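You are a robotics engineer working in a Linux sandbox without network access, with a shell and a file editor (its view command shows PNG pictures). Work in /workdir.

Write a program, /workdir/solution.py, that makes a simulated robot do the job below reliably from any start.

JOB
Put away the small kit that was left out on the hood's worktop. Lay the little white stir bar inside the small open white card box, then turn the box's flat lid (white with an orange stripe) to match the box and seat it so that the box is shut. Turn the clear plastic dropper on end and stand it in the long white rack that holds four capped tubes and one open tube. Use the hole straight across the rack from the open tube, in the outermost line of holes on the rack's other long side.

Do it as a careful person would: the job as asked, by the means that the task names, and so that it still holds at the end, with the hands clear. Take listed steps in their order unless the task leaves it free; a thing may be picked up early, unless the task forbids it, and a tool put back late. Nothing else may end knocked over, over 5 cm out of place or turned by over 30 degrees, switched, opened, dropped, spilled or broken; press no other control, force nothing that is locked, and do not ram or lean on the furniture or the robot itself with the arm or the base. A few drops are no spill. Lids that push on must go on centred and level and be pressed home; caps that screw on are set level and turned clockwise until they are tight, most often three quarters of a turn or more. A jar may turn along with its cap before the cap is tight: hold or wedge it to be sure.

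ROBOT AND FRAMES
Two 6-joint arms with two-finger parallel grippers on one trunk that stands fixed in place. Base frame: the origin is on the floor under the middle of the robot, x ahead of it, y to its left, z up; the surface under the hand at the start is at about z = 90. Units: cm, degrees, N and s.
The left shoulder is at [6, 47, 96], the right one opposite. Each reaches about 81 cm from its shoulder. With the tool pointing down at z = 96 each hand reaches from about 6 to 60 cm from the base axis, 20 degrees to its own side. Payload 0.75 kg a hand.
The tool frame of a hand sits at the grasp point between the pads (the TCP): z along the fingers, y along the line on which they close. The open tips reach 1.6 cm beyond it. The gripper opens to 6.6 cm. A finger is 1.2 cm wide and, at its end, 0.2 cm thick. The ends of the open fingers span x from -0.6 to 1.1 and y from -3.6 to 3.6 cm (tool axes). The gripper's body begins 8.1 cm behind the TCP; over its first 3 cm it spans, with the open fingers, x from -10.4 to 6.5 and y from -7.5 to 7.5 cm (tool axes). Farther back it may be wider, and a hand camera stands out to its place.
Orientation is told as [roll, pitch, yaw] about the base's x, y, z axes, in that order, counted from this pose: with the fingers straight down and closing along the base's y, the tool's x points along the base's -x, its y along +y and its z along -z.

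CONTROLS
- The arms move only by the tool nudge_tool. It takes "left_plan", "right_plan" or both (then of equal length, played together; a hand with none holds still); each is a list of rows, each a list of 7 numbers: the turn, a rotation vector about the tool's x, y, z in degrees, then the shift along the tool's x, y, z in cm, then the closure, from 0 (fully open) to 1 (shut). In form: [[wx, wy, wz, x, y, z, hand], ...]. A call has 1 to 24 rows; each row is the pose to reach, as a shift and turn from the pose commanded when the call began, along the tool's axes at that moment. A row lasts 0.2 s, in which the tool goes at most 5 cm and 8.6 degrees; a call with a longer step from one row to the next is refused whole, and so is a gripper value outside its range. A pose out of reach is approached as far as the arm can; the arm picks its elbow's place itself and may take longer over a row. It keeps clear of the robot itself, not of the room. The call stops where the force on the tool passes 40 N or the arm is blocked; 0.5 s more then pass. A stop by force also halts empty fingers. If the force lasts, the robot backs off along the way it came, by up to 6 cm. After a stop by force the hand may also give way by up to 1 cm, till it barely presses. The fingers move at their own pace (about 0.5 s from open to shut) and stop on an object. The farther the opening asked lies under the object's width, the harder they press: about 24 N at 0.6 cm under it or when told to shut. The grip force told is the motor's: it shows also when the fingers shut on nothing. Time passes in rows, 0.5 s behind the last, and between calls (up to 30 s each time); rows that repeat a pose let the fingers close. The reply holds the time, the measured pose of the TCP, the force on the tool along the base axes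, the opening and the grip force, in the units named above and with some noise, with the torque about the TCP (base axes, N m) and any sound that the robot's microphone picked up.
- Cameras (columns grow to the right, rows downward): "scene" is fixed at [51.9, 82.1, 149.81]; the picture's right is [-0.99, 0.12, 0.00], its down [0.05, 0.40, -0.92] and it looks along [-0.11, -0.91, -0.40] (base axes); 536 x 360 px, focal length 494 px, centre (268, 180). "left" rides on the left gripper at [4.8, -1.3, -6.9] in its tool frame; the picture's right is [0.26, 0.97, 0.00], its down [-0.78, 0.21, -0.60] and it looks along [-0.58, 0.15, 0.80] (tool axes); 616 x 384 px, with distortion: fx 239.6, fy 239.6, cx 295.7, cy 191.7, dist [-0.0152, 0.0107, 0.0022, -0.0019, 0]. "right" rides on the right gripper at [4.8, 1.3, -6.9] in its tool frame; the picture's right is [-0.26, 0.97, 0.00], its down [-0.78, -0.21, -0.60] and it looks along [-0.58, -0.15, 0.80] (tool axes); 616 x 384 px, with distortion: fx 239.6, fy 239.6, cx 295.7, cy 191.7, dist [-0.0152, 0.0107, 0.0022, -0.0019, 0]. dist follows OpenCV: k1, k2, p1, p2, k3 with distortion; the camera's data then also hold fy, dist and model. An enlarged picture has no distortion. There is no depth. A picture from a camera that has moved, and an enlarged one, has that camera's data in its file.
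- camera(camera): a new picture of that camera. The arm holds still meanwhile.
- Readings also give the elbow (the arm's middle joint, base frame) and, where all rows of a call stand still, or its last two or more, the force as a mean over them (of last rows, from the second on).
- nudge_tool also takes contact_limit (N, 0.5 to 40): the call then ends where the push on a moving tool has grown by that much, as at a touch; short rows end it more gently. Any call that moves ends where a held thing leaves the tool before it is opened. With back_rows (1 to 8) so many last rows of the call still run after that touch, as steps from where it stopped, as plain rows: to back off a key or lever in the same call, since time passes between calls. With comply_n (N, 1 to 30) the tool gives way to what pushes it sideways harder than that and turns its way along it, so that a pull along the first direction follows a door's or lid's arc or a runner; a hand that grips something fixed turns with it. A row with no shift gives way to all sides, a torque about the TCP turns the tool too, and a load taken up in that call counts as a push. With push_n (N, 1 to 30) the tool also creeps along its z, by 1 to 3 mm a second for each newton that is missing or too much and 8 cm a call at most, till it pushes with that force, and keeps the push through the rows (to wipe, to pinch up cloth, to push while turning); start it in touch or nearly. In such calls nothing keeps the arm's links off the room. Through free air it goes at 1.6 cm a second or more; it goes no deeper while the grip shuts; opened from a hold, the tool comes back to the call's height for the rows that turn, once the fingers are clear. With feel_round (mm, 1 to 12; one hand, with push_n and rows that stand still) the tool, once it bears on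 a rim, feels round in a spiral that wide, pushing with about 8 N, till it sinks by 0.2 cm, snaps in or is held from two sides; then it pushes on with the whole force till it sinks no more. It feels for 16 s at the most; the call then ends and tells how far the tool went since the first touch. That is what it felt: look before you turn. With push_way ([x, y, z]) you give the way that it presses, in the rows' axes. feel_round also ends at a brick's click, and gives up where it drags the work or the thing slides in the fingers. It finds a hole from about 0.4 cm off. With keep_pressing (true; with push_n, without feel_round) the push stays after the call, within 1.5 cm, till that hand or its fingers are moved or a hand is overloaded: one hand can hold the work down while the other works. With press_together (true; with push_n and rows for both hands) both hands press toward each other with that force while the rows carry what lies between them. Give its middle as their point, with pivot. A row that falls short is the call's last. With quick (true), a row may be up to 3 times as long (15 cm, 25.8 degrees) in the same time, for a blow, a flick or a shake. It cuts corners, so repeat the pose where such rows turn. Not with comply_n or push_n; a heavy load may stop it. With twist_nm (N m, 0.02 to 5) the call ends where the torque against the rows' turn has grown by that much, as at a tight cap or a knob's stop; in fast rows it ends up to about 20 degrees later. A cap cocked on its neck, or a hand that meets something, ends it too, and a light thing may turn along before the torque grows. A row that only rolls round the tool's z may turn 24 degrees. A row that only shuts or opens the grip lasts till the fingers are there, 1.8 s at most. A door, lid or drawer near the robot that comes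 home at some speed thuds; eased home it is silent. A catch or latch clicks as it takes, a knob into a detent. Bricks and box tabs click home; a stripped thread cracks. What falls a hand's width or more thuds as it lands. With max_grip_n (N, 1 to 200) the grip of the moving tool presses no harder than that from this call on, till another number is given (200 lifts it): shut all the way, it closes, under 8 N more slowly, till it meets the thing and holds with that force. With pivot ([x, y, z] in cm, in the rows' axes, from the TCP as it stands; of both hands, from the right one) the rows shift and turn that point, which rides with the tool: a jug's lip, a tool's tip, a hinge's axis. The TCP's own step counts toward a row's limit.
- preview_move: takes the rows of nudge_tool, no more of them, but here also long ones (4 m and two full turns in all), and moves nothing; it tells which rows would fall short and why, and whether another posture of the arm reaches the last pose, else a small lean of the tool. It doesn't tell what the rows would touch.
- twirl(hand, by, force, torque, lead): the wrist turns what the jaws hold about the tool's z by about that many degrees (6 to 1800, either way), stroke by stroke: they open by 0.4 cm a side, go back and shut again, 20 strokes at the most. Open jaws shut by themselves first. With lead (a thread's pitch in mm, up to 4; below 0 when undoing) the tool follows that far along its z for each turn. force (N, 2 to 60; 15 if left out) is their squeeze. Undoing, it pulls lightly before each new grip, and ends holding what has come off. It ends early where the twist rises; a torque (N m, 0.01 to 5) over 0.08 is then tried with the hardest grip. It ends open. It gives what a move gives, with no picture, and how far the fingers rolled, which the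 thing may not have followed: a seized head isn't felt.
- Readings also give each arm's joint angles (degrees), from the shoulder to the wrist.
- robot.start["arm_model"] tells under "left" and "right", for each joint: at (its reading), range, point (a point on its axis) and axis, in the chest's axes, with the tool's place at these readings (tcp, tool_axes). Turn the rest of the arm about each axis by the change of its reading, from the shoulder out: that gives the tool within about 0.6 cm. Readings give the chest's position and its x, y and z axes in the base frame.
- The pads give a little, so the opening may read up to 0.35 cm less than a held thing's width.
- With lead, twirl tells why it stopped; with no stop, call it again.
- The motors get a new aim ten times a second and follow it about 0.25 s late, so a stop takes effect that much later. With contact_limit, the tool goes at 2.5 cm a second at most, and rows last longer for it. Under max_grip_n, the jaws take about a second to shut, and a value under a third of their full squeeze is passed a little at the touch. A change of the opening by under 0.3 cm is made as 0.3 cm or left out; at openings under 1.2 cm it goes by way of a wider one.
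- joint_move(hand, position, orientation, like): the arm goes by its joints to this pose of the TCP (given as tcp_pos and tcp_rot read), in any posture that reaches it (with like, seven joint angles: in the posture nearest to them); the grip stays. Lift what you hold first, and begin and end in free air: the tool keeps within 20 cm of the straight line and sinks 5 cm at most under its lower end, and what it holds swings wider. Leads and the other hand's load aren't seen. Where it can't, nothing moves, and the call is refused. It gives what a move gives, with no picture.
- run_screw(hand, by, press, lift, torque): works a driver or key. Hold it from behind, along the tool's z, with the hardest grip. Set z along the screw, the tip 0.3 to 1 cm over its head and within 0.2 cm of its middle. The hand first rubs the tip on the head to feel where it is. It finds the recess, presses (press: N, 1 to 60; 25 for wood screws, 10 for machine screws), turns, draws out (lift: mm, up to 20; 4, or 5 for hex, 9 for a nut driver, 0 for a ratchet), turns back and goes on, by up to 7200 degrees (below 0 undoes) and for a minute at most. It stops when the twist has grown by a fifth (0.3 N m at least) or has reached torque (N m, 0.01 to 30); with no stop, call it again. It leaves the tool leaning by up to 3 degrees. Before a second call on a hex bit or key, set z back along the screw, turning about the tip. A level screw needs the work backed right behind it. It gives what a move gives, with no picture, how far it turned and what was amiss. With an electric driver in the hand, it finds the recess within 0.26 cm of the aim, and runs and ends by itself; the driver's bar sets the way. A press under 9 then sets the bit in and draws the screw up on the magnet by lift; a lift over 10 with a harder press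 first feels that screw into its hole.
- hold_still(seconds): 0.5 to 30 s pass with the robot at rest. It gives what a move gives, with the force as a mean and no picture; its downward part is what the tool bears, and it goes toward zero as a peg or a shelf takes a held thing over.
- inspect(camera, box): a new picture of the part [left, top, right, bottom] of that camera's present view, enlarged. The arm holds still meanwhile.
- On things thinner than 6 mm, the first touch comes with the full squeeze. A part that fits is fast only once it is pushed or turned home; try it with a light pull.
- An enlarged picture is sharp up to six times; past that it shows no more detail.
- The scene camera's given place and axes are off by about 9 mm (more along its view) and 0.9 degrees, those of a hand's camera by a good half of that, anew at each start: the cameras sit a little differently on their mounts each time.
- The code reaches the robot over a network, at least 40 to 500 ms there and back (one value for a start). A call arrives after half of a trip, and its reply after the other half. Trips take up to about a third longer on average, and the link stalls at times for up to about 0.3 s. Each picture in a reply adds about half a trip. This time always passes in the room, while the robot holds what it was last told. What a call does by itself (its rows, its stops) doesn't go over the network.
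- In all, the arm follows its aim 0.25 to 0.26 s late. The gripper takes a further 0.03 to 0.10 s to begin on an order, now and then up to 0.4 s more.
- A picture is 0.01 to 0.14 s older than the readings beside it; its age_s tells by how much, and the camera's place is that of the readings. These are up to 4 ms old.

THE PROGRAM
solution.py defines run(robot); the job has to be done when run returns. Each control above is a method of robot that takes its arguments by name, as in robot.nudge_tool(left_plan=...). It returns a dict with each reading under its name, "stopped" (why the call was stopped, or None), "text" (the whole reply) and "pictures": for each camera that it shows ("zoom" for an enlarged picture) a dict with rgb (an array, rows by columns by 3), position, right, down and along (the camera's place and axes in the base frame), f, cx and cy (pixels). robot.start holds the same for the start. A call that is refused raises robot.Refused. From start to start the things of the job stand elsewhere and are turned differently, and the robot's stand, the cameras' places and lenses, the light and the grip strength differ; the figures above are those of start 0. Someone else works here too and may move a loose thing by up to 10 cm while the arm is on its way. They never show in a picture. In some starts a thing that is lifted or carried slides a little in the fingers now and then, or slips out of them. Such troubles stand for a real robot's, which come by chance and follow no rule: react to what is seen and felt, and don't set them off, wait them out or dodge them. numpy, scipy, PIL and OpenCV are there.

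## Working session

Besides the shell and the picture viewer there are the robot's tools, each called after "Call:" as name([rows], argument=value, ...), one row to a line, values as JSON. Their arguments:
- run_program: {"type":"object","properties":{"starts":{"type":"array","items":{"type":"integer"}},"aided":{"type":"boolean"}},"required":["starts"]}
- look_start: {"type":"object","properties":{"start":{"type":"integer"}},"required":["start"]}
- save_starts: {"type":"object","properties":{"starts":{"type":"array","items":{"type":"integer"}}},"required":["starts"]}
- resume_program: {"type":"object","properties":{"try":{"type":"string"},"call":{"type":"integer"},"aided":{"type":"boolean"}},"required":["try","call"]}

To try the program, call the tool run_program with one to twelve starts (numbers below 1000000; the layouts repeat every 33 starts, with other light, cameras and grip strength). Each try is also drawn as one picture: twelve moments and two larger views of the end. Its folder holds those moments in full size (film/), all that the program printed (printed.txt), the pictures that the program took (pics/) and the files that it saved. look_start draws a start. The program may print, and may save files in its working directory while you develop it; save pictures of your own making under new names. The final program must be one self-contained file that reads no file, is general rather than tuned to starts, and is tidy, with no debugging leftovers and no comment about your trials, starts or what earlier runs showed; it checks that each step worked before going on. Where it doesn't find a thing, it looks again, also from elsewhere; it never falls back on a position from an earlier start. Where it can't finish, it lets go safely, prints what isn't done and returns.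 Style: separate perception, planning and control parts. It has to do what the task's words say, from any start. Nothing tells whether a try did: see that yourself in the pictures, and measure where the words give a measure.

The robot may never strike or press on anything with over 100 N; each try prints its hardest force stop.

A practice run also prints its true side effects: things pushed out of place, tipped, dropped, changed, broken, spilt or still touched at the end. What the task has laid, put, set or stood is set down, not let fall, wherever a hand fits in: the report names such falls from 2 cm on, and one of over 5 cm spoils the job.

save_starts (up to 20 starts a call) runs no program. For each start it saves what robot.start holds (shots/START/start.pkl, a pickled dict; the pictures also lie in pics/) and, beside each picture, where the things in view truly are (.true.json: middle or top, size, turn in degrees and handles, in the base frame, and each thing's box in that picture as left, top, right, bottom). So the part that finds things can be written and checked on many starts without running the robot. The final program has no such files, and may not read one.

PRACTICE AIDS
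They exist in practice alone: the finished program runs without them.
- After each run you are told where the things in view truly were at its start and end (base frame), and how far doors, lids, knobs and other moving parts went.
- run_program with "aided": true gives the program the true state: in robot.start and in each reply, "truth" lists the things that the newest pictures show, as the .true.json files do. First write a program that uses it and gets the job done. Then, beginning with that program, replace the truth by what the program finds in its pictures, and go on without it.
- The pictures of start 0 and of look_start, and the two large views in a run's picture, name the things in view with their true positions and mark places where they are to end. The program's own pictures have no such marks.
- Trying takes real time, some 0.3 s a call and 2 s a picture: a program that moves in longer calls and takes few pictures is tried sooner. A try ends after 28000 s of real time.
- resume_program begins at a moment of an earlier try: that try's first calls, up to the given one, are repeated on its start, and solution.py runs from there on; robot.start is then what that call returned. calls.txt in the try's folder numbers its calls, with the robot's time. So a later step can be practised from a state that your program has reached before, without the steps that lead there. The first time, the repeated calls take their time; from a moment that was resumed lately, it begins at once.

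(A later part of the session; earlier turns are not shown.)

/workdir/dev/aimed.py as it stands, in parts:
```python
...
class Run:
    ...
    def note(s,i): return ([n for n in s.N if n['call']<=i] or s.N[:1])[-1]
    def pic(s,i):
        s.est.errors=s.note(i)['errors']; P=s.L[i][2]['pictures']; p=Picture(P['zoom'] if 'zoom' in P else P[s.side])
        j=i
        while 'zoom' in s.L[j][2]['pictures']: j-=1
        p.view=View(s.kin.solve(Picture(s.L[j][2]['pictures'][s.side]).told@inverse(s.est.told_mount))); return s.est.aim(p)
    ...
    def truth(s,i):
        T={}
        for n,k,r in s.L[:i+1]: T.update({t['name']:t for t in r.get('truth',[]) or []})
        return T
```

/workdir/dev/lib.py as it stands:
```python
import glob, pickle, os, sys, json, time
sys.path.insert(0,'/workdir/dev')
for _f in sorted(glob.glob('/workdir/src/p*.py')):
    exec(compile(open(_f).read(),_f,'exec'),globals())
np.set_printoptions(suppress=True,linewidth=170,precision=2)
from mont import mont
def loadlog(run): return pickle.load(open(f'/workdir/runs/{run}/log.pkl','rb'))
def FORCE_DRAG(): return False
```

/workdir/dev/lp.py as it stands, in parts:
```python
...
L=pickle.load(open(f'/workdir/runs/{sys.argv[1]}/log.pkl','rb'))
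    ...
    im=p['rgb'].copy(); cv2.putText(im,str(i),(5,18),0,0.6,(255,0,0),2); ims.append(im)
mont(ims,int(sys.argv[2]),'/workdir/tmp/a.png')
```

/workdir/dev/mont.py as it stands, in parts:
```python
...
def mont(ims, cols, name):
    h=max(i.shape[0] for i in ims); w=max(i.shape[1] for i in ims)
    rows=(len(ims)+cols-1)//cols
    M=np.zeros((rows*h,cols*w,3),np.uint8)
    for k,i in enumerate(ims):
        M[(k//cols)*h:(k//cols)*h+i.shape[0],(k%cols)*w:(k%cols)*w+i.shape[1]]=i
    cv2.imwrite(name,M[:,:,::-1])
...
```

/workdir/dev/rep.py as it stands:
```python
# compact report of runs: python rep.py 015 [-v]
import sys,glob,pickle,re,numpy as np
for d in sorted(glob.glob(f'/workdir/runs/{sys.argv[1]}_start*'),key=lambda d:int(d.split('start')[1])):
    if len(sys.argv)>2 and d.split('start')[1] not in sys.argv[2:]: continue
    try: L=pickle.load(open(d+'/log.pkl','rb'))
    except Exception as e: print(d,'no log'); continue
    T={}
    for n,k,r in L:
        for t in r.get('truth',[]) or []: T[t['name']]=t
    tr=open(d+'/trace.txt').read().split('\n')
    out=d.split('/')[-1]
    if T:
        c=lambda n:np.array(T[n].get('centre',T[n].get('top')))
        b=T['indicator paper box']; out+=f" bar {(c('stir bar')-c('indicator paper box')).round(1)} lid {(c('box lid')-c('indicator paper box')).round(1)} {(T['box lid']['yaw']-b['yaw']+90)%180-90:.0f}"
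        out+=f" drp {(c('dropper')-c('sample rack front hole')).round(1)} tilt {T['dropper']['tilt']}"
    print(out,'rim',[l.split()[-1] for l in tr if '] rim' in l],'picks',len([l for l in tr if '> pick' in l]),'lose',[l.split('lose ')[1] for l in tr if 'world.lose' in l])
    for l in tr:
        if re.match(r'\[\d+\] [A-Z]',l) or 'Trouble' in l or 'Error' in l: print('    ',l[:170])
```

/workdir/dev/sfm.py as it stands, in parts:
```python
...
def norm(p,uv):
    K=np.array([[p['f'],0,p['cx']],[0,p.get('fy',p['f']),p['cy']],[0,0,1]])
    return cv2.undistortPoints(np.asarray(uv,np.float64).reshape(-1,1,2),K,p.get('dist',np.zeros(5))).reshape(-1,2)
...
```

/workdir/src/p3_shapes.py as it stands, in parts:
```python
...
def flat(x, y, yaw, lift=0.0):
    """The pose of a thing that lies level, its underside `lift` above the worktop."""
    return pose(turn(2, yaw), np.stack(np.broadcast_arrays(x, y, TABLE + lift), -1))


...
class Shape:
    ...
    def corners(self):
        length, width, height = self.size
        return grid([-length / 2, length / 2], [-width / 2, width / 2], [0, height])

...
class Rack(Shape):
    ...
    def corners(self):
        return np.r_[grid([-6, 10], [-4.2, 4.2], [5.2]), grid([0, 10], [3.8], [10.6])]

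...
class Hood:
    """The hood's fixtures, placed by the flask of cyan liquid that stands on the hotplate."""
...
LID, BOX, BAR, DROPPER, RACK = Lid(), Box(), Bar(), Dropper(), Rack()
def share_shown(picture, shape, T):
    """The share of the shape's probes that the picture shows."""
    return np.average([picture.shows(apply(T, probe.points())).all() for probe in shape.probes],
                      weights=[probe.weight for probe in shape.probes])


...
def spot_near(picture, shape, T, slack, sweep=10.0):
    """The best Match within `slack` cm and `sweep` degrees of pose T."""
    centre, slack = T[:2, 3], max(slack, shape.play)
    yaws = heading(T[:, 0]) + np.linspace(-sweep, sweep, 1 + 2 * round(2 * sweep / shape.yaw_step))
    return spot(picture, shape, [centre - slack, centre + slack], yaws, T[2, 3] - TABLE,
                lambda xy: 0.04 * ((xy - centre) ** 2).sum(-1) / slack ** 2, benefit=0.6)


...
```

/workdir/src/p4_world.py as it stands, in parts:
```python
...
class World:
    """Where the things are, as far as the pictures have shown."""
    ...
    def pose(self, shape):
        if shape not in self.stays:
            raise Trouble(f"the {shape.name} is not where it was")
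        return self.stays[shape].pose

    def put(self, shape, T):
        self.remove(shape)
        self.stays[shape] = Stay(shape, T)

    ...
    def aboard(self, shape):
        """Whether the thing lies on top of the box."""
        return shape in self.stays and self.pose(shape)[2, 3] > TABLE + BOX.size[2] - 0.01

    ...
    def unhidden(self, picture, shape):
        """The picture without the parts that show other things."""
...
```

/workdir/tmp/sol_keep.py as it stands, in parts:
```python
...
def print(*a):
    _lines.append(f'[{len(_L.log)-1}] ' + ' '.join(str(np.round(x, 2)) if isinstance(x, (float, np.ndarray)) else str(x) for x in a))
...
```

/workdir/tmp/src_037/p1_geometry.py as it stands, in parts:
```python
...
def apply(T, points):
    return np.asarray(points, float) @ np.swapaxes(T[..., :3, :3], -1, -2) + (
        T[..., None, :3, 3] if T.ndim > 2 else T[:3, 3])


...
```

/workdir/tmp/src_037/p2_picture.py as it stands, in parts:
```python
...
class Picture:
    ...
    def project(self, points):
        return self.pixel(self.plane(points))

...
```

Call:
run_program(starts=[37,33,35,36,39,42,45,47], aided=true)

```text
start 37: the program ran to its end; ended at 357 s after 209 calls; force stops 0; side effects: none; picture: runs/039_start37/film.png
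truly, at the start (base frame, cm): stir bar middle [47.1, -18.7, 90.5], turned 174.0 degrees; indicator paper box middle [46.5, -8.7, 91.3], turned 61.0 degrees; dropper middle [57.3, -9.8, 90.7], turned -95.0 degrees; sample rack front hole top [70.2, -11.5, 90.5], turned -92.0 degrees; heat knob middle [42.9, -26.5, 96.6], turned to 0.0 degrees (shut 0.0, open 270.0); large flask middle [54.8, -31.0, 110.1], turned -104.0 degrees; thermometer middle [54.8, -31.4, 116.6], turned -135.0 degrees; hotplate stirrer middle [51.3, -31.2, 115.0], turned -90.0 degrees; box lid middle [48.0, 0.0, 90.1], turned -90.0 degrees; small beaker middle [70.0, 46.0, 93.6], turned -125.0 degrees; teaspoon middle [68.5, 65.5, 90.7], turned -84.0 degrees; battery balance tare key middle [75.1, 54.1, 93.6], slid to -0.0 (shut 0.0, open 0.2); rubber stopper middle [71.0, 22.0, 103.7], turned -60.0 degrees; mixer switch middle [75.1, 32.6, 92.9], turned to -11.0 degrees (shut -11.0, open 11.0); small flask middle [71.0, 22.0, 96.8], turned -60.0 degrees
truly, at the end (base frame, cm): indicator paper box middle [46.6, -8.5, 91.3], turned 60.0 degrees; dropper middle [69.3, -11.0, 98.2], turned -77.0 degrees; sample rack front hole top [70.0, -11.5, 90.5], turned -91.0 degrees; stir knob middle [42.9, -36.0, 96.6], turned to 90.0 degrees (shut 0.0, open 270.0); heat knob middle [42.9, -26.5, 96.6], turned to 0.0 degrees (shut 0.0, open 270.0); hotplate power switch middle [49.9, -39.2, 92.9], turned to 11.0 degrees (shut -11.0, open 11.0); large flask middle [54.8, -31.0, 110.1], turned -104.0 degrees; thermometer middle [54.8, -31.4, 116.6], turned -135.0 degrees; hotplate stirrer middle [51.3, -31.2, 115.0], turned -90.0 degrees
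truly, parts that move: heat knob turns from 0 (shut) to 270 (open) degrees: 0 at the start, 0 to 0 on the way, 0 at the end; battery balance tare key slides from 0 (shut) to 2 (open) mm: -0 at the start, -0 to -0 on the way, -0 at the end; mixer switch turns from -11 (shut) to 11 (open) degrees: -11 at the start, -11 to -11 on the way, -11 at the end; stir knob turns from 0 (shut) to 270 (open) degrees: 90 at the start, 90 to 90 on the way, 90 at the end; hotplate power switch turns from -11 (shut) to 11 (open) degrees: 11 at the start, 11 to 11 on the way, 11 at the end
 cpu 46s calls 210

start 33: the program ran to its end; ended at 363 s after 211 calls; force stops 0; side effects: none; picture: runs/039_start33/film.png
truly, at the start (base frame, cm): stir bar middle [40.9, -21.4, 90.5], turned -82.0 degrees; indicator paper box middle [48.1, -19.7, 91.3], turned -141.0 degrees; dropper middle [55.0, -13.0, 90.7], turned -90.0 degrees; sample rack front hole top [65.2, -16.5, 90.5], turned -92.0 degrees; heat knob middle [37.9, -31.5, 96.6], turned to 0.0 degrees (shut 0.0, open 270.0); large flask middle [49.8, -36.0, 110.1], turned -104.0 degrees; stir knob middle [37.9, -41.0, 96.6], turned to 90.0 degrees (shut 0.0, open 270.0); thermometer middle [49.8, -36.4, 116.6], turned -135.0 degrees; hotplate stirrer middle [46.3, -36.2, 115.0], turned -90.0 degrees; small beaker middle [65.0, 41.0, 93.6], turned -125.0 degrees; box lid middle [43.0, -5.0, 90.1], turned -90.0 degrees; teaspoon middle [63.5, 60.5, 90.7], turned -84.0 degrees; battery balance tare key middle [70.1, 49.1, 93.6], slid to -0.0 (shut 0.0, open 0.2); tube cap middle [70.7, -24.3, 99.9], turned -115.0 degrees; rubber stopper middle [66.0, 17.0, 103.7], turned -60.0 degrees; tube cap middle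 [70.8, -22.4, 99.9], turned -70.0 degrees
truly, at the end (base frame, cm): indicator paper box middle [48.3, -19.6, 91.3], turned -141.0 degrees; dropper middle [64.5, -16.0, 98.2], turned -85.0 degrees; sample rack front hole top [65.2, -16.5, 90.5], turned -91.0 degrees; stir knob middle [37.9, -41.0, 96.6], turned to 90.0 degrees (shut 0.0, open 270.0); heat knob middle [37.9, -31.5, 96.6], turned to 0.0 degrees (shut 0.0, open 270.0); large flask middle [49.8, -36.0, 110.1], turned -104.0 degrees; thermometer middle [49.8, -36.4, 116.6], turned -135.0 degrees; hotplate stirrer middle [46.3, -36.2, 115.0], turned -90.0 degrees; funnel adaptor middle [46.2, -74.3, 107.9], turned -131.0 degrees; box lid middle [48.3, -19.6, 92.9], turned 39.0 degrees; filter funnel middle [46.5, -73.7, 118.7], turned -104.0 degrees; funnel clamp middle [43.7, -77.1, 111.0], turned -131.0 degrees
truly, parts that move: heat knob turns from 0 (shut) to 270 (open) degrees: 0 at the start, 0 to 0 on the way, 0 at the end; stir knob turns from 0 (shut) to 270 (open) degrees: 90 at the start, 90 to 90 on the way, 90 at the end; battery balance tare key slides from 0 (shut) to 2 (open) mm: -0 at the start, -0 to -0 on the way, -0 at the end
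 cpu 43s calls 212

start 35: the program ran to its end; ended at 543 s after 249 calls; force stops 0; side effects: none; picture: runs/039_start35/film.png
truly, at the start (base frame, cm): stir bar middle [42.5, -24.3, 90.5], turned 31.0 degrees; indicator paper box middle [33.3, -12.7, 91.4], turned 163.0 degrees; dropper middle [48.0, -13.3, 90.7], turned 56.0 degrees; sample rack front hole top [60.2, -16.5, 90.5], turned -92.0 degrees; heat knob middle [32.9, -31.5, 96.6], turned to 0.0 degrees (shut 0.0, open 270.0); large flask middle [44.8, -36.0, 110.1], turned -104.0 degrees; thermometer middle [44.8, -36.4, 116.6], turned -135.0 degrees; stir knob middle [32.9, -41.0, 96.6], turned to 90.0 degrees (shut 0.0, open 270.0); hotplate stirrer middle [41.3, -36.2, 115.0], turned -90.0 degrees; small beaker middle [60.0, 41.0, 93.6], turned -125.0 degrees; box lid middle [38.0, -5.0, 90.1], turned -90.0 degrees; teaspoon middle [58.5, 60.5, 90.7], turned -84.0 degrees; battery balance tare key middle [65.1, 49.1, 93.6], slid to -0.0 (shut 0.0, open 0.2); tube cap middle [65.7, -24.3, 99.9], turned -115.0 degrees; tube cap middle [65.8, -22.4, 99.9], turned -70.0 degrees; tube cap middle [65.8, -20.5, 99.9], turned -105.0 degrees
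truly, at the end (base frame, cm): indicator paper box middle [34.3, -12.7, 91.3], turned 163.0 degrees; dropper middle [59.4, -15.8, 98.2], turned -60.0 degrees; sample rack front hole top [60.2, -16.4, 90.5], turned -92.0 degrees; stir knob middle [32.9, -41.0, 96.6], turned to 90.0 degrees (shut 0.0, open 270.0); heat knob middle [32.9, -31.5, 96.6], turned to 0.0 degrees (shut 0.0, open 270.0); large flask middle [44.8, -36.0, 110.1], turned -104.0 degrees; thermometer middle [44.8, -36.4, 116.6], turned -135.0 degrees; hotplate power switch middle [39.9, -44.2, 92.9], turned to 11.0 degrees (shut -11.0, open 11.0); hotplate stirrer middle [41.3, -36.2, 115.0], turned -90.0 degrees; box lid middle [34.3, -12.7, 92.9], turned -16.0 degrees; funnel adaptor middle [41.2, -74.3, 107.9], turned -131.0 degrees; filter funnel middle [41.5, -73.7, 118.7], turned -104.0 degrees; funnel clamp middle [38.7, -77.1, 111.0], turned -131.0 degrees; filter flask middle [41.9, -73.6, 99.6], turned -131.0 degrees; retort stand middle [42.9, -71.5, 121.0], turned -90.0 degrees
truly, parts that move: heat knob turns from 0 (shut) to 270 (open) degrees: 0 at the start, 0 to 0 on the way, 0 at the end; stir knob turns from 0 (shut) to 270 (open) degrees: 90 at the start, 90 to 90 on the way, 90 at the end; battery balance tare key slides from 0 (shut) to 2 (open) mm: -0 at the start, -0 to -0 on the way, -0 at the end; hotplate power switch turns from -11 (shut) to 11 (open) degrees: 11 at the start, 11 to 11 on the way, 11 at the end
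[73] Trying again: the hand was held up on its way down.
[210] Trying again: the dropper does not stand upright in its hole. cpu 44s calls 250

start 36: the program ran to its end; ended at 477 s after 221 calls; force stops 0; side effects: none; picture: runs/039_start36/film.png
truly, at the start (base frame, cm): stir bar middle [41.7, -25.5, 90.5], turned -17.0 degrees; indicator paper box middle [42.8, -10.6, 91.3], turned -180.0 degrees; dropper middle [39.3, -15.5, 90.7], turned 2.0 degrees; sample rack front hole top [60.2, -16.5, 90.5], turned -92.0 degrees; large flask middle [44.8, -36.0, 110.1], turned -104.0 degrees; heat knob middle [32.9, -31.5, 96.6], turned to 0.0 degrees (shut 0.0, open 270.0); stir knob middle [32.9, -41.0, 96.6], turned to 90.0 degrees (shut 0.0, open 270.0); hotplate stirrer middle [41.3, -36.2, 115.0], turned -90.0 degrees; small beaker middle [60.0, 41.0, 93.6], turned -125.0 degrees; box lid middle [38.0, -5.0, 90.1], turned -90.0 degrees; tube cap middle [65.7, -24.3, 99.9], turned -115.0 degrees; tube cap middle [65.8, -22.4, 99.9], turned -70.0 degrees; teaspoon middle [58.5, 60.5, 90.7], turned -84.0 degrees; tube cap middle [65.8, -20.5, 99.9], turned -105.0 degrees; sample tube middle [65.7, -24.3, 95.3], turned -115.0 degrees; battery balance tare key middle [65.1, 49.1, 93.6], slid to -0.0 (shut 0.0, open 0.2)
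truly, at the end (base frame, cm): indicator paper box middle [43.0, -10.4, 91.3], turned -180.0 degrees; dropper middle [59.5, -15.7, 98.2], turned -118.0 degrees; sample rack front hole top [60.2, -16.4, 90.5], turned -92.0 degrees; stir knob middle [32.9, -41.0, 96.6], turned to 90.0 degrees (shut 0.0, open 270.0); heat knob middle [32.9, -31.5, 96.6], turned to 0.0 degrees (shut 0.0, open 270.0); large flask middle [44.8, -36.0, 110.1], turned -104.0 degrees; hotplate power switch middle [39.9, -44.2, 92.9], turned to 11.0 degrees (shut -11.0, open 11.0); hotplate stirrer middle [41.3, -36.2, 115.0], turned -90.0 degrees; filter flask middle [41.9, -73.6, 99.6], turned -131.0 degrees; retort stand middle [42.9, -71.5, 121.0], turned -90.0 degrees
truly, parts that move: heat knob turns from 0 (shut) to 270 (open) degrees: 0 at the start, 0 to 0 on the way, 0 at the end; stir knob turns from 0 (shut) to 270 (open) degrees: 90 at the start, 90 to 90 on the way, 90 at the end; battery balance tare key slides from 0 (shut) to 2 (open) mm: -0 at the start, -0 to -0 on the way, -0 at the end; mixer switch turns from -11 (shut) to 11 (open) degrees: -11 at the start, -11 to -11 on the way, -11 at the end; hotplate power switch turns from -11 (shut) to 11 (open) degrees: 11 at the start, 11 to 11 on the way, 11 at the end
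[185] Trying again: the dropper does not stand upright in its hole. cpu 41s calls 222

start 39: the program ran to its end; ended at 433 s after 253 calls; force stops 0; side effects: none; picture: runs/039_start39/film.png
truly, at the start (base frame, cm): stir bar middle [36.1, -11.3, 90.5], turned 89.0 degrees; indicator paper box middle [48.3, -15.3, 91.3], turned 101.0 degrees; dropper middle [55.0, -13.0, 90.7], turned -90.0 degrees; sample rack front hole top [65.2, -16.5, 90.5], turned -92.0 degrees; heat knob middle [37.9, -31.5, 96.6], turned to 0.0 degrees (shut 0.0, open 270.0); large flask middle [49.8, -36.0, 110.1], turned -104.0 degrees; stir knob middle [37.9, -41.0, 96.6], turned to 90.0 degrees (shut 0.0, open 270.0); thermometer middle [49.8, -36.4, 116.6], turned -135.0 degrees; hotplate stirrer middle [46.3, -36.2, 115.0], turned -90.0 degrees; box lid middle [43.0, -5.0, 90.1], turned -90.0 degrees; small beaker middle [65.0, 41.0, 93.6], turned -125.0 degrees; teaspoon middle [63.5, 60.5, 90.7], turned -84.0 degrees; battery balance tare key middle [70.1, 49.0, 93.6], slid to -0.0 (shut 0.0, open 0.2); rubber stopper middle [66.0, 17.0, 103.7], turned -60.0 degrees; medium beaker middle [68.0, 73.0, 94.8], turned -62.0 degrees; mixer cup middle [77.0, 30.0, 100.0], slid to -0.0 (shut 0.0, open 0.4)
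truly, at the end (base frame, cm): indicator paper box middle [48.6, -15.2, 91.3], turned 102.0 degrees; dropper middle [64.4, -15.8, 98.2], turned -58.0 degrees; sample rack front hole top [65.3, -16.5, 90.5], turned -92.0 degrees; stir knob middle [37.9, -41.0, 96.6], turned to 90.0 degrees (shut 0.0, open 270.0); heat knob middle [37.9, -31.5, 96.6], turned to 0.0 degrees (shut 0.0, open 270.0); large flask middle [49.8, -36.0, 110.1], turned -104.0 degrees; thermometer middle [49.8, -36.4, 116.6], turned -135.0 degrees; hotplate stirrer middle [46.3, -36.2, 115.0], turned -90.0 degrees
truly, parts that move: heat knob turns from 0 (shut) to 270 (open) degrees: 0 at the start, 0 to 0 on the way, 0 at the end; stir knob turns from 0 (shut) to 270 (open) degrees: 90 at the start, 90 to 90 on the way, 90 at the end; battery balance tare key slides from 0 (shut) to 2 (open) mm: -0 at the start, -0 to -0 on the way, -0 at the end; mixer cup slides from 0 (shut) to 4 (open) mm: -0 at the start, -0 to -0 on the way, -0 at the end
[108] Trying again: a move was cut short (stopped in row 7 (right hand): the held thing left the tool; the commanded pose is now the measured one). cpu 51s calls 254

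start 42: the program ran to its end; ended at 374 s after 224 calls; force stops 0; side effects: none; picture: runs/039_start42/film.png
truly, at the start (base frame, cm): stir bar middle [33.6, 5.9, 90.5], turned -62.0 degrees; indicator paper box middle [39.9, 3.6, 91.3], turned 1.0 degrees; dropper middle [47.8, -0.6, 90.7], turned -89.0 degrees; sample rack front hole top [60.2, -1.5, 90.5], turned -92.0 degrees; heat knob middle [32.9, -16.5, 96.6], turned to 0.0 degrees (shut 0.0, open 270.0); large flask middle [44.8, -21.0, 110.1], turned -104.0 degrees; thermometer middle [44.8, -21.4, 116.6], turned -135.0 degrees; stir knob middle [32.9, -26.0, 96.6], turned to 90.0 degrees (shut 0.0, open 270.0); box lid middle [38.0, 10.0, 90.1], turned -90.0 degrees; hotplate stirrer middle [41.3, -21.2, 115.0], turned -90.0 degrees; rubber stopper middle [61.0, 32.0, 103.7], turned -60.0 degrees; tube cap middle [65.7, -9.3, 99.9], turned -115.0 degrees; tube cap middle [65.8, -7.4, 99.9], turned -70.0 degrees; tube cap middle [65.8, -5.5, 99.9], turned -105.0 degrees; tube cap middle [65.9, -3.6, 99.9], turned -120.0 degrees; sample tube middle [65.7, -9.3, 95.3], turned -115.0 degrees
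truly, at the end (base frame, cm): stir bar middle [39.9, 3.8, 90.9], turned 160.0 degrees; indicator paper box middle [39.9, 3.8, 91.3], turned 2.0 degrees; dropper middle [59.1, -1.0, 98.2], turned -63.0 degrees; sample rack front hole top [59.9, -1.5, 90.5], turned -91.0 degrees; stir knob middle [32.9, -26.0, 96.6], turned to 90.0 degrees (shut 0.0, open 270.0); funnel clamp middle [38.7, -62.1, 111.0], turned -131.0 degrees; funnel adaptor middle [41.2, -59.3, 107.9], turned -131.0 degrees; stand clamp jaw middle [42.7, -57.4, 110.9], turned to 0.3 degrees (shut 0.0, open 55.0); heat knob middle [32.9, -16.5, 96.6], turned to 0.0 degrees (shut 0.0, open 270.0); filter funnel middle [41.5, -58.8, 118.7], turned -104.0 degrees; hotplate power switch middle [39.9, -29.3, 92.9], turned to 11.0 degrees (shut -11.0, open 11.0); large flask middle [44.8, -21.0, 110.1], turned -104.0 degrees; thermometer middle [44.8, -21.4, 116.6], turned -135.0 degrees; filter flask middle [41.9, -58.6, 99.6], turned -131.0 degrees; stand clamp thumb screw middle [45.7, -59.2, 111.0], turned to 0.0 degrees (shut 0.0, open 720.0); hotplate stirrer middle [41.3, -21.2, 115.0], turned -90.0 degrees
truly, parts that move: heat knob turns from 0 (shut) to 270 (open) degrees: 0 at the start, 0 to 0 on the way, 0 at the end; stir knob turns from 0 (shut) to 270 (open) degrees: 90 at the start, 90 to 90 on the way, 90 at the end; stand clamp jaw turns from 0 (shut) to 55 (open) degrees: 0.3 at the start, 0.3 to 0.3 on the way, 0.3 at the end; hotplate power switch turns from -11 (shut) to 11 (open) degrees: 11 at the start, 11 to 11 on the way, 11 at the end; stand clamp thumb screw turns from 0 (shut) to 720 (open) degrees: 0 at the start, 0 to 0 on the way, 0 at the end
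 cpu 43s calls 225

start 45: the program ran to its end; ended at 406 s after 225 calls; force stops 0; side effects: none; picture: runs/039_start45/film.png
truly, at the start (base frame, cm): stir bar middle [41.3, -9.5, 90.5], turned -126.0 degrees; indicator paper box middle [47.0, -2.6, 91.3], turned 23.0 degrees; dropper middle [55.0, -3.0, 90.7], turned -90.0 degrees; sample rack front hole top [65.2, -6.5, 90.5], turned -92.0 degrees; heat knob middle [37.9, -21.5, 96.6], turned to 0.0 degrees (shut 0.0, open 270.0); box lid middle [43.0, 5.0, 90.1], turned -90.0 degrees; stir knob middle [37.9, -31.0, 96.6], turned to 90.0 degrees (shut 0.0, open 270.0); large flask middle [49.8, -26.0, 110.1], turned -104.0 degrees; thermometer middle [49.8, -26.4, 116.6], turned -135.0 degrees; hotplate stirrer middle [46.3, -26.2, 115.0], turned -90.0 degrees; rubber stopper middle [66.0, 27.0, 103.7], turned -60.0 degrees
truly, at the end (base frame, cm): indicator paper box middle [47.8, -4.8, 91.3], turned 24.0 degrees; dropper middle [64.5, -6.0, 98.3], turned -92.0 degrees; sample rack front hole top [65.2, -6.4, 90.5], turned -92.0 degrees; stir knob middle [37.9, -31.0, 96.6], turned to 90.0 degrees (shut 0.0, open 270.0); heat knob middle [37.9, -21.5, 96.6], turned to 0.0 degrees (shut 0.0, open 270.0); hotplate power switch middle [44.9, -34.3, 92.9], turned to 11.0 degrees (shut -11.0, open 11.0); large flask middle [49.8, -26.0, 110.1], turned -104.0 degrees; thermometer middle [49.8, -26.4, 116.6], turned -135.0 degrees; funnel clamp middle [43.7, -67.1, 111.0], turned -131.0 degrees; funnel adaptor middle [46.2, -64.3, 107.9], turned -131.0 degrees; hotplate stirrer middle [46.3, -26.2, 115.0], turned -90.0 degrees; filter funnel middle [46.5, -63.8, 118.7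], turned -104.0 degrees; filter flask middle [46.9, -63.6, 99.6], turned -131.0 degrees; retort stand middle [47.9, -61.5, 121.0], turned -90.0 degrees
truly, parts that move: heat knob turns from 0 (shut) to 270 (open) degrees: 0 at the start, 0 to 0 on the way, 0 at the end; stir knob turns from 0 (shut) to 270 (open) degrees: 90 at the start, 90 to 90 on the way, 90 at the end; hotplate power switch turns from -11 (shut) to 11 (open) degrees: 11 at the start, 11 to 11 on the way, 11 at the end
 cpu 47s calls 226

start 47: the program ran to its end; ended at 343 s after 190 calls; force stops 0; side effects: none; picture: runs/039_start47/film.png
truly, at the start (base frame, cm): stir bar middle [42.6, -10.4, 90.5], turned 34.0 degrees; indicator paper box middle [33.7, -1.7, 91.4], turned 138.0 degrees; dropper middle [45.6, 6.0, 90.7], turned 78.0 degrees; sample rack front hole top [60.2, -1.5, 90.5], turned -92.0 degrees; heat knob middle [32.9, -16.5, 96.6], turned to 0.0 degrees (shut 0.0, open 270.0); rubber stopper middle [61.0, 32.0, 103.7], turned -60.0 degrees; large flask middle [44.8, -21.0, 110.1], turned -104.0 degrees; thermometer middle [44.8, -21.4, 116.6], turned -135.0 degrees; stir knob middle [32.9, -26.0, 96.6], turned to 90.0 degrees (shut 0.0, open 270.0); box lid middle [38.0, 10.0, 90.1], turned -90.0 degrees; hotplate stirrer middle [41.3, -21.2, 115.0], turned -90.0 degrees; small flask middle [61.0, 32.0, 96.8], turned -60.0 degrees; mixer switch middle [65.1, 42.6, 92.9], turned to -11.0 degrees (shut -11.0, open 11.0); tube cap middle [65.9, -3.6, 99.9], turned -120.0 degrees; sample rack middle [63.1, -0.7, 92.6], turned -92.0 degrees; blank tube middle [65.9, -1.7, 94.5], turned -90.0 degrees
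truly, at the end (base frame, cm): indicator paper box middle [33.9, -1.6, 91.3], turned 136.0 degrees; dropper middle [59.5, -0.9, 98.2], turned -56.0 degrees; sample rack front hole top [60.3, -1.4, 90.5], turned -92.0 degrees; stir knob middle [32.9, -26.0, 96.6], turned to 90.0 degrees (shut 0.0, open 270.0); funnel clamp middle [38.7, -62.1, 111.0], turned -131.0 degrees; funnel adaptor middle [41.2, -59.3, 107.9], turned -131.0 degrees; stand clamp jaw middle [42.7, -57.4, 110.9], turned to 0.3 degrees (shut 0.0, open 55.0); heat knob middle [32.9, -16.5, 96.6], turned to 0.0 degrees (shut 0.0, open 270.0); hotplate power switch middle [39.9, -29.2, 92.9], turned to 11.0 degrees (shut -11.0, open 11.0); large flask middle [44.8, -21.0, 110.1], turned -104.0 degrees; thermometer middle [44.8, -21.4, 116.6], turned -135.0 degrees; filter flask middle [41.9, -58.6, 99.6], turned -131.0 degrees; stand clamp thumb screw middle [45.7, -59.2, 111.0], turned to 0.0 degrees (shut 0.0, open 720.0); hotplate stirrer middle [41.3, -21.2, 115.0], turned -90.0 degrees; retort stand middle [42.9, -56.5, 121.0], turned -90.0 degrees
truly, parts that move: heat knob turns from 0 (shut) to 270 (open) degrees: 0 at the start, 0 to 0 on the way, 0 at the end; stir knob turns from 0 (shut) to 270 (open) degrees: 90 at the start, 90 to 90 on the way, 90 at the end; mixer switch turns from -11 (shut) to 11 (open) degrees: -11 at the start, -11 to -11 on the way, -11 at the end; hotplate power switch turns from -11 (shut) to 11 (open) degrees: 11 at the start, 11 to 11 on the way, 11 at the end; stand clamp jaw turns from 0 (shut) to 55 (open) degrees: 0.3 at the start, 0.3 to 0.3 on the way, 0.3 at the end; stand clamp thumb screw turns from 0 (shut) to 720 (open) degrees: 0 at the start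, 0 to 0 on the way, 0 at the end
 cpu 39s calls 191
```

```bash
cd /workdir && python dev/rep.py 039 && cp -r src tmp/src_039 && sed -n 1,200p runs/039_start35/trace.txt | cut -c1-160 | grep -v "observe\|travel" | head -90
```

```text
039_start33 bar [ 0.1 -0.1 -0.4] lid [0.  0.  1.6] 0 drp [-0.7  0.5  7.7] tilt 88 rim [] picks 4 lose []
039_start35 bar [ 1.1 -0.4 -0.4] lid [0.  0.  1.6] 1 drp [-0.8  0.6  7.7] tilt 91 rim [] picks 3 lose []
     [73] Trying again: the hand was held up on its way down.
     [210] Trying again: the dropper does not stand upright in its hole.
039_start36 bar [-0.2  0.2 -0.4] lid [0.  0.  1.6] 0 drp [-0.7  0.7  7.7] tilt 88 rim [] picks 3 lose []
     [185] Trying again: the dropper does not stand upright in its hole.
039_start37 bar [-0.2 -0.2 -0.4] lid [0.  0.  1.6] 0 drp [-0.7  0.5  7.7] tilt 88 rim [] picks 4 lose []
039_start39 bar [ 0.   0.  -0.4] lid [0.  0.  1.6] -1 drp [-0.9  0.7  7.7] tilt 92 rim [] picks 5 lose ['lid']
     [108] Trying again: a move was cut short (stopped in row 7 (right hand): the held thing left the tool; the commanded pose is now the measured one).
039_start42 bar [ 0.   0.  -0.4] lid [0.  0.  1.6] -1 drp [-0.8  0.5  7.7] tilt 90 rim [] picks 4 lose []
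039_start45 bar [-1.  -0.7 -0.4] lid [0.  0.  1.6] 1 drp [-0.7  0.4  7.8] tilt 88 rim [] picks 4 lose ['box']
039_start47 bar [ 0.  -0.2 -0.4] lid [0.  0.  1.6] 1 drp [-0.8  0.5  7.7] tilt 90 rim [] picks 3 lose []
[2] > fold
[19]   world.put lid [37.65 -5.07 90.  ] -86.0
[19]   world.put rack [ 62.04 -15.72  90.  ] -92.0
[19]   world.put box [ 35.93 -13.57  90.  ] 165.0
[19]   world.put dropper [ 47.89 -13.38  90.  ] 56.3
[19]   world.put stir bar [ 42.27 -24.43  90.  ] 30.0
[19] > study rack
[23] > study rack
[26] > study dropper
[29]   world.put box [ 35.08 -13.23  90.  ] 162.95
[30] > study lid
[34] > study box
[37] > pick stir bar InBox
[42] > study box
[61] touch 0.03 [-0.02  0.06 -0.03  0.06 -0.09 -0.01]
[62] width 0.89
[63] > set_down InBox
[73] Trying again: the hand was held up on its way down.
[75] > set_down InBox
[78] > study box
[81]   world.put box [ 35.56 -13.35  90.  ] 162.18
[94] above [ 0.08 -0.07 -0.18  0.14 -0.1  -0.12]
[94] touch 0.0 [ 0.08 -0.07 -0.18  0.14 -0.1  -0.12]
[94] > let_go InBox ndarray
[97] > study box
[103] > pick lid OnBox
[107] > study box
[125] touch 0.06 [-0.04 -0.04 -0.06 -0.22  0.15  0.16]
[126] width 4.12
[128] held [ 0.05 -0.01  0.03  0.19 -0.43 -0.09] [14.9  13.8  13.81 13.89 13.83]
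[128] > set_down OnBox bool
[131] held [-0.01  0.01 -0.02 -0.12 -0.3   0.  ] [14.1  13.86 13.08 13.87 13.79]
[133] > study box
[139] held [ 0.01 -0.    0.02  0.24  0.18 -0.05] [15.23 14.19 14.16 14.17 14.17]
[145] above [ 0.03  0.03 -0.57 -0.1   0.   -0.02]
[149] touch -0.02 [-0.08 -0.09  0.02 -0.44  0.29  0.01]
[149] > press_home ndarray
[150] pressed [-0.18 -0.21  0.28 -1.21  0.97 -0.21] True
[151] > let_go OnBox ndarray
[153]   world.put lid [ 34.4  -12.72  92.7 ] -15.89
[154] > pick dropper InRack
[169] touch 0.12 [ 0.05 -0.05 -0.12 -0.06  0.07 -0.08]
[170] width 0.63
[172] held [-0.    0.02  0.    0.   -0.    0.61] [0.41 0.41]
[172] > set_down InRack
[193] above [-0.02 -0.02 -0.71  0.01 -0.   -0.28]
[196] touch -0.03 [-0.16 -0.12  0.03 -0.12  0.17  0.14]
[199] nestled [-0.08  0.11 -0.52  0.01  0.    0.12]
[202] > let_go InRack ndarray
[210] standing 0.34266105 [-0.19  0.2 ] [-22.8    6.21]
[210] Trying again: the dropper does not stand upright in its hole.
[216] standing 0.4160566 [-0.39  0.19] [-18.88   5.72]
[221] width 0.63
[224] > set_down InRack
[226] above [-0.02  0.06 -0.82 -0.01  0.11  0.14]
[229] touch -0.09 [ 0.04  0.05  0.09  0.19 -0.06 -0.02]
[235] nestled [-0.04 -0.05 -0.68 -0.37  0.06  0.16]
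[239] > let_go InRack ndarray
[247] standing 0.4229563 [0.  0.5] [-5.44  2.05]
[247] > fold
```

```bash
cd /workdir && cat dev/aimed.py && cat > /tmp/t.py <<'EOF'
from aimed import *
import sys
for run in ['039_start35','039_start45']:
    R=Run(run); last=None
    print(run)
    for i,(n,k,r) in enumerate(R.L):
        for t in r.get('truth',[]) or []:
            if t['name']=='indicator paper box':
                c=np.r_[t['centre'],t['yaw']]
                if last is None or abs(c-last).max()>0.25: print(i,n,c, r.get('right_tcp_pos')); last=c
EOF
dev/x /tmp/t.py; sed -n 1,200p runs/039_start35/trace.txt | cut -c1-160 | awk -F'[][]' '$2>=19 && $2<=95'
```

```text
# rebuild aimed pictures of a run from its log and notes
from lib import *
class Run:
    def __init__(s,run):
        s.L=loadlog(run); s.N=pickle.load(open(f'/workdir/runs/{run}/notes.pkl','rb')); st=s.L[0][2]
        s.side=s.N[0].get('side','right'); s.kin=Kinematics(st,s.side)
        s.est=Estimate(s.kin,inverse(read_pose(st,s.side))@Picture(st['pictures'][s.side]).told,Picture(st['pictures']['scene']).told)
        s.trace=open(f'/workdir/runs/{run}/trace.txt').read()
    def note(s,i): return ([n for n in s.N if n['call']<=i] or s.N[:1])[-1]
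    def pic(s,i):
        s.est.errors=s.note(i)['errors']; P=s.L[i][2]['pictures']; p=Picture(P['zoom'] if 'zoom' in P else P[s.side])
        j=i
        while 'zoom' in s.L[j][2]['pictures']: j-=1
        p.view=View(s.kin.solve(Picture(s.L[j][2]['pictures'][s.side]).told@inverse(s.est.told_mount))); return s.est.aim(p)
    def tool(s,p): return p.pose@inverse(s.est.mount())
    def truth(s,i):
        T={}
        for n,k,r in s.L[:i+1]: T.update({t['name']:t for t in r.get('truth',[]) or []})
        return T
039_start35
0 start [ 33.3 -12.7  91.4 163. ] [33.26, -25.42, 111.46]
90 nudge_tool [ 33.6 -12.6  91.5 163. ] [36.26, -13.47, 93.61]
91 nudge_tool [ 33.8 -12.7  91.8 163. ] [36.26, -13.54, 93.39]
94 nudge_tool [ 33.9 -12.8  91.5 163. ] [36.17, -13.54, 93.19]
96 nudge_tool [ 34.1 -12.9  91.5 164. ] [36.36, -13.7, 92.72]
148 nudge_tool [ 34.2 -12.8  91.3 163. ] [33.97, -12.82, 94.38]
039_start45
0 start [47.  -2.6 91.3 23. ] [25.94, -13.07, 111.39]
39 nudge_tool [46.9 -5.7 91.3 26. ] [41.31, -9.16, 95.57]
130 nudge_tool [47.2 -5.4 91.3 26. ] [46.19, -5.38, 94.23]
158 nudge_tool [46.8 -5.5 92.1 25. ] [43.23, -7.43, 94.74]
159 nudge_tool [47.8 -4.8 91.3 24. ] [41.54, -7.7, 93.45]
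[19]   world.put lid [37.65 -5.07 90.  ] -86.0
[19]   world.put rack [ 62.04 -15.72  90.  ] -92.0
[19]   world.put box [ 35.93 -13.57  90.  ] 165.0
[19]   world.put dropper [ 47.89 -13.38  90.  ] 56.3
[19]   world.put stir bar [ 42.27 -24.43  90.  ] 30.0
[19] > study rack
[19] travel 4
[23]   observe rack True missing []
[23] > study rack
[23] travel 2
[26]   observe rack True missing []
[26] > study dropper
[26] travel 2
[29]   world.put box [ 35.08 -13.23  90.  ] 162.95
[30]   observe dropper True missing []
[30] > study lid
[30] travel 2
[34]   observe lid True missing []
[34] > study box
[34] travel 2
[37]   observe box True missing []
[37] > pick stir bar InBox
[38] travel 2
[41]   observe stir bar True missing []
[42]   observe box False missing []
[42] > study box
[42] travel 2
[47]   observe box True missing []
[48] travel 2
[52]   observe stir bar True missing []
[61] touch 0.03 [-0.02  0.06 -0.03  0.06 -0.09 -0.01]
[62] width 0.89
[63] > set_down InBox
[63] travel low
[67]   observe box True missing []
[67] travel low
[70]   observe box True missing []
[73] Trying again: the hand was held up on its way down.
[75] > set_down InBox
[75] travel low
[78]   observe box False missing []
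[78] > study box
[78] travel low
[81]   world.put box [ 35.56 -13.35  90.  ] 162.18
[82]   observe box True missing []
[82] travel low
[86]   observe box True missing []
[94] above [ 0.08 -0.07 -0.18  0.14 -0.1  -0.12]
[94] touch 0.0 [ 0.08 -0.07 -0.18  0.14 -0.1  -0.12]
[94] > let_go InBox ndarray
```

```bash
cd /workdir && cat dev/lp.py dev/mont.py | head -30; cat > /tmp/t.py <<'EOF'
from aimed import *
from mont import mont
R=Run('039_start35')
ims=[]
for i,(n,k,r) in enumerate(R.L[:100]):
    if n in('camera','inspect') and i in (29,36,37,46,47,66,70,81,86):
        p=R.pic(i); im=list(r['pictures'].values())[0]['rgb'].copy()
        T=R.note(i+1)['stays'].get('box')
        tr=flat(33.3,-12.7,163)
        for TT,col in((T,(255,0,0)),(tr,(0,255,0))):
            for q in p.project(apply(TT,BOX.corners())):
                cv2.circle(im,tuple(int(v) for v in q),2,col,-1)
        cv2.putText(im,str(i),(5,20),0,0.7,(255,255,0),2); ims.append(im)
mont(ims,3,'/workdir/tmp/a.png')
EOF
dev/x /tmp/t.py
```

```text
# pictures from a log: python dev/lp.py RUN cols idx...
import sys,pickle,cv2,numpy as np
sys.path.insert(0,'/workdir/dev')
from mont import mont
L=pickle.load(open(f'/workdir/runs/{sys.argv[1]}/log.pkl','rb'))
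ims=[]
for i in sys.argv[3:]:
    i=next(j for j in range(int(i),len(L)) if L[j][2].get('pictures')); P=L[i][2]['pictures']; k=L[i][1].get('camera')
    p=P['zoom'] if 'zoom' in P else P[k] if k in P else list(P.values())[0]
    im=p['rgb'].copy(); cv2.putText(im,str(i),(5,18),0,0.6,(255,0,0),2); ims.append(im)
mont(ims,int(sys.argv[2]),'/workdir/tmp/a.png')
import pickle, numpy as np, os, cv2, sys
def mont(ims, cols, name):
    h=max(i.shape[0] for i in ims); w=max(i.shape[1] for i in ims)
    rows=(len(ims)+cols-1)//cols
    M=np.zeros((rows*h,cols*w,3),np.uint8)
    for k,i in enumerate(ims):
        M[(k//cols)*h:(k//cols)*h+i.shape[0],(k%cols)*w:(k%cols)*w+i.shape[1]]=i
    cv2.imwrite(name,M[:,:,::-1])
if __name__=='__main__':
    ids=[i for i in range(33) if os.path.exists(f'shots/{i}')]
    for c in ['scene','right']:
        for k in range(0,len(ids),12):
            ims=[]
            for i in ids[k:k+12]:
                s=pickle.load(open(f'shots/{i}/start.pkl','rb'))
                im=s['pictures'][c]['rgb'].copy()
                cv2.putText(im,str(i),(5,25),0,0.8,(255,0,0),2)
                ims.append(im)
            mont(ims,3,f'tmp/m_{c}_{k//12}.png')
```

View /workdir/tmp/a.png

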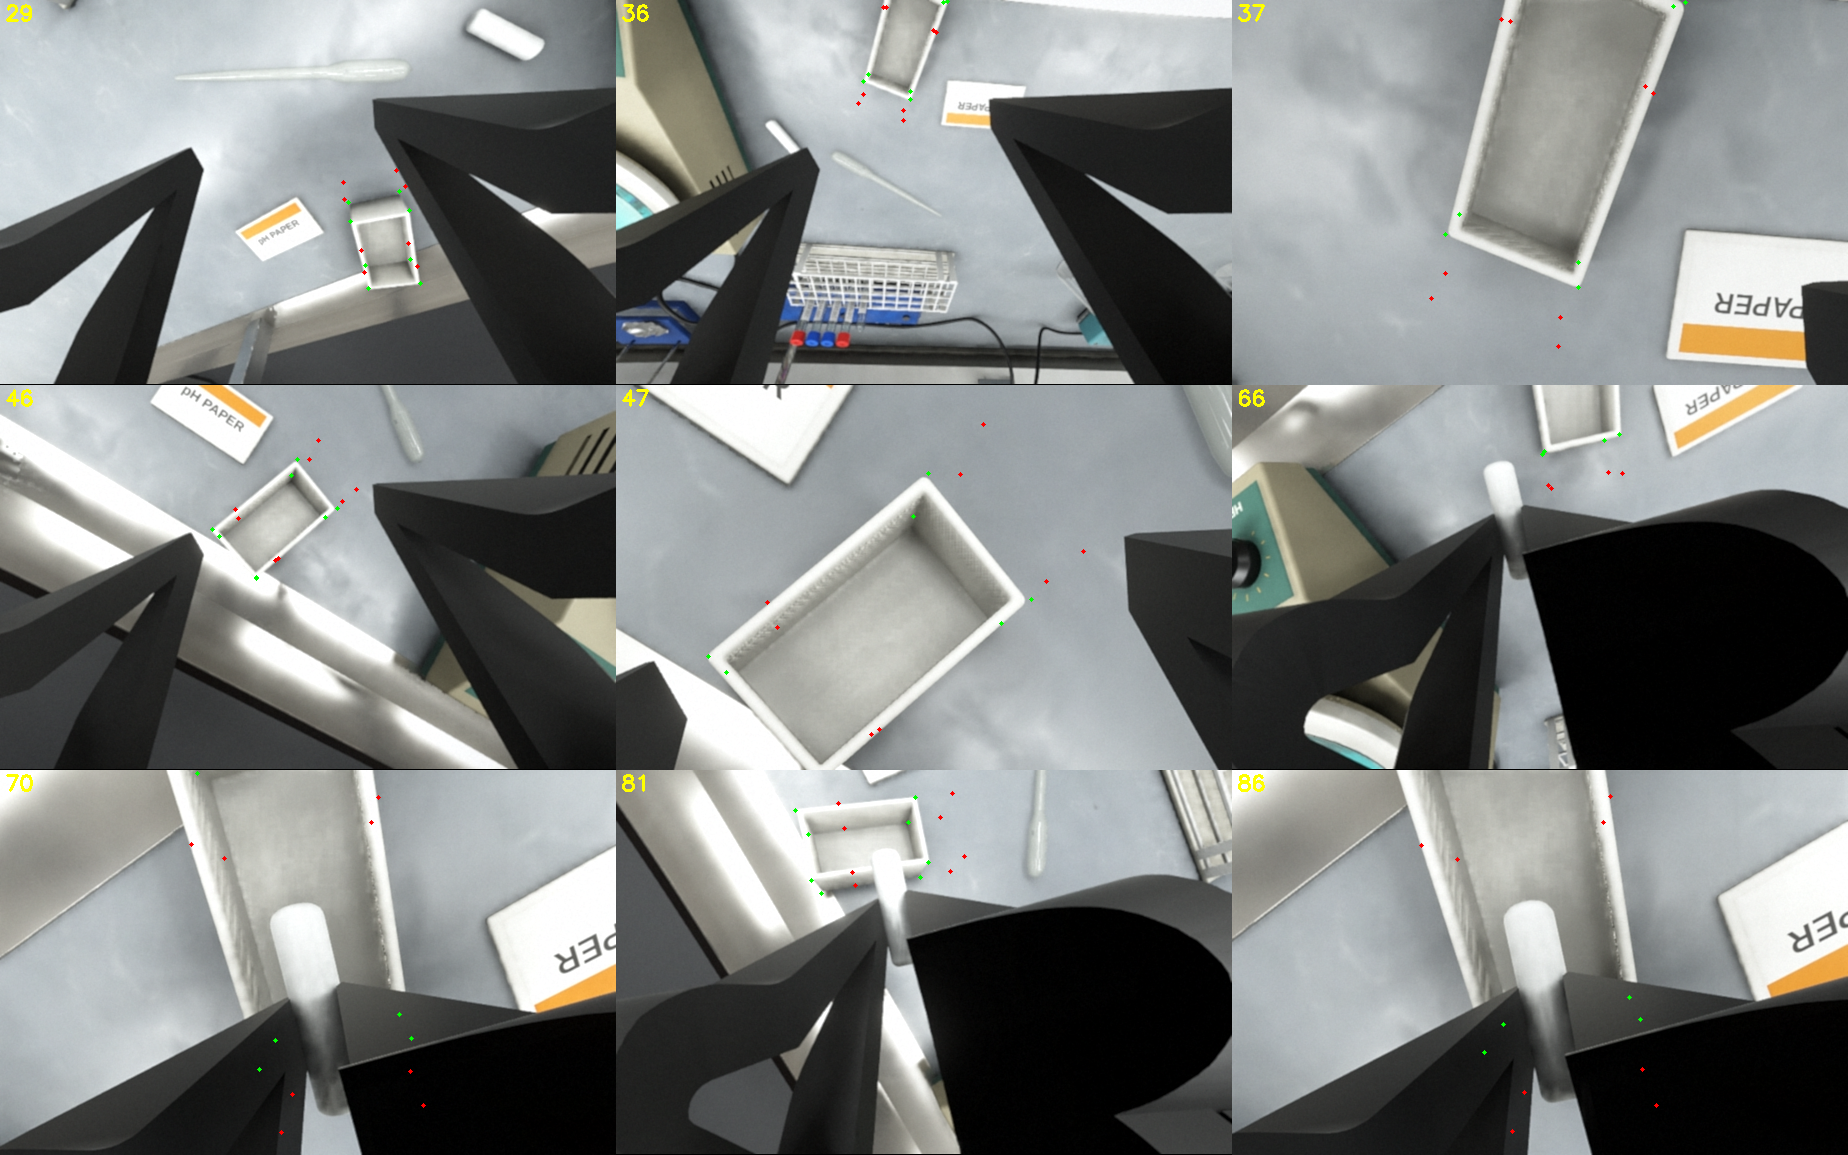

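```bash
cd /workdir && sed -n 1,300p runs/039_start45/trace.txt | cut -c1-160 | awk -F'[][]' '$2>=120 && $2<=165'; cat > /tmp/t.py <<'EOF'
from aimed import *
import glob,os
names={s.name:s for s in (BOX,LID,BAR)}
tn={'box':'indicator paper box','lid':'box lid','stir bar':'stir bar'}
tot=0
for run in sorted(glob.glob('/workdir/runs/03[6-9]_start*')):
    run=os.path.basename(run)
    try: R=Run(run)
    except Exception as e: continue
    for i,(n,k,r) in enumerate(R.L):
        if n not in('camera','inspect') or k.get('camera')!=R.side or i<R.N[0]['call']+6: continue
        N=R.note(i)
        if N['call']<i-30: continue
        p=R.pic(i); W=World(R.est,Hood(N['hood'],0.0))
        allsh={s.name:s for s in (BOX,LID,BAR,DROPPER,RACK)}
        for nm,T in N['stays'].items(): W.put(allsh[nm],T)
        if N['load']: continue
        for nm,s in names.items():
            if s not in W.stays or (s is BOX and W.aboard(LID)): continue
            c=W.unhidden(p,s); T=W.pose(s)
            if share_shown(c,s,T)<0.3: continue
            a=spot_near(c,s,T,1.2); b=spot_near(c,s,T,3.0); tot+=1
            if np.linalg.norm((a.pose-b.pose)[:2,3])>0.5 and b.score>0.45:
                t=R.truth(i).get(tn[nm]); 
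                print(run,i,nm,'bel',T[:2,3],'a',a.pose[:2,3],f'{a.seen:.2f} {a.score:.2f}','b',b.pose[:2,3],f'{b.seen:.2f} {b.score:.2f}','true',t and t['centre'][:2])
print(tot)
EOF
time dev/x /tmp/t.py
```

```text
[120] held [ 0.    0.   -0.   -0.33 -0.17 -0.22] [14.91 13.9  13.81 13.81  7.82]
[122]   observe box False missing []
[125] above [ 0.04 -0.03 -0.56 -0.09  0.09 -0.06]
[129] touch 0.12 [-0.09 -0.16 -0.12 -0.32  0.44 -0.32]
[129] > press_home ndarray
[130] pressed [-0.3  -0.28  0.21 -0.99  1.32 -0.32] True
[131] > let_go OnBox ndarray
[133]   world.put lid [46.62 -5.16 92.7 ] -152.95
[134] > pick dropper OnTable
[135] travel 2
[137]   world.put dropper [54.48 -2.11 90.  ] -90.16
[138]   observe dropper True missing []
[139] travel 2
[142]   observe dropper True missing []
[154] touch 0.1 [-0.17 -0.16 -0.1  -0.35  0.51  0.02]
[155] width 0.62
[157] held [ 0.   -0.03 -0.   -0.    0.    4.08] [0.29 0.4 ]
[157] > set_down OnTable
[157] travel low
[161] above [-0.04 -0.02 -0.77 -0.1   0.27 -0.14]
[164] touch 0.17 [-0.08 -0.08 -0.17 -0.25  0.14  0.29]
[165] > let_go OnTable ndarray
037_start26 38 stir bar bel [ 40.94 -15.98] a [ 40.94 -16.13] 0.40 0.77 b [ 40.34 -16.28] 0.50 0.76 true [40.7, -15.9]
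038_start27 33 box bel [40.31 -3.95] a [40.61 -3.35] 1.00 0.26 b [43.16 -6.35] 0.67 0.51 true [46.5, -3.7]
038_start38 112 lid bel [38.27 10.23] a [38.27 10.08] 1.00 0.08 b [35.72  8.58] 1.00 0.57 true [35.7, 6.1]
038_start38 114 lid bel [38.27 10.23] a [38.12  9.93] 1.00 0.11 b [35.72  8.58] 1.00 0.56 true [35.7, 6.1]
038_start40 43 box bel [ 43.64 -16.64] a [ 44.84 -17.24] 0.00 0.00 b [ 41.39 -16.49] 0.50 0.68 true [38.2, -14.4]
039_start35 29 box bel [ 35.95 -13.51] a [ 35.2  -13.21] 0.75 0.65 b [ 33.4  -12.76] 0.50 0.87 true [33.3, -12.7]
039_start35 36 box bel [ 35.09 -13.24] a [ 34.94 -13.24] 1.00 0.60 b [ 33.29 -12.79] 0.67 0.87 true [33.3, -12.7]
039_start35 37 box bel [ 35.12 -13.21] a [ 34.07 -12.91] 0.83 0.65 b [ 33.32 -12.76] 0.67 0.88 true [33.3, -12.7]
039_start35 46 box bel [ 35.16 -13.18] a [ 35.31 -13.33] 1.00 0.59 b [ 33.21 -12.58] 0.92 0.86 true [33.3, -12.7]
039_start35 47 box bel [ 35.13 -13.19] a [ 34.98 -13.19] 1.00 0.59 b [ 33.18 -12.59] 0.83 0.87 true [33.3, -12.7]
039_start45 40 box bel [46.42 -2.27] a [45.37 -1.82] 0.67 0.43 b [46.42 -5.27] 0.83 0.81 true [46.9, -5.7]
572
real	0m51.664s
user	0m51.078s
sys	0m0.703s
```

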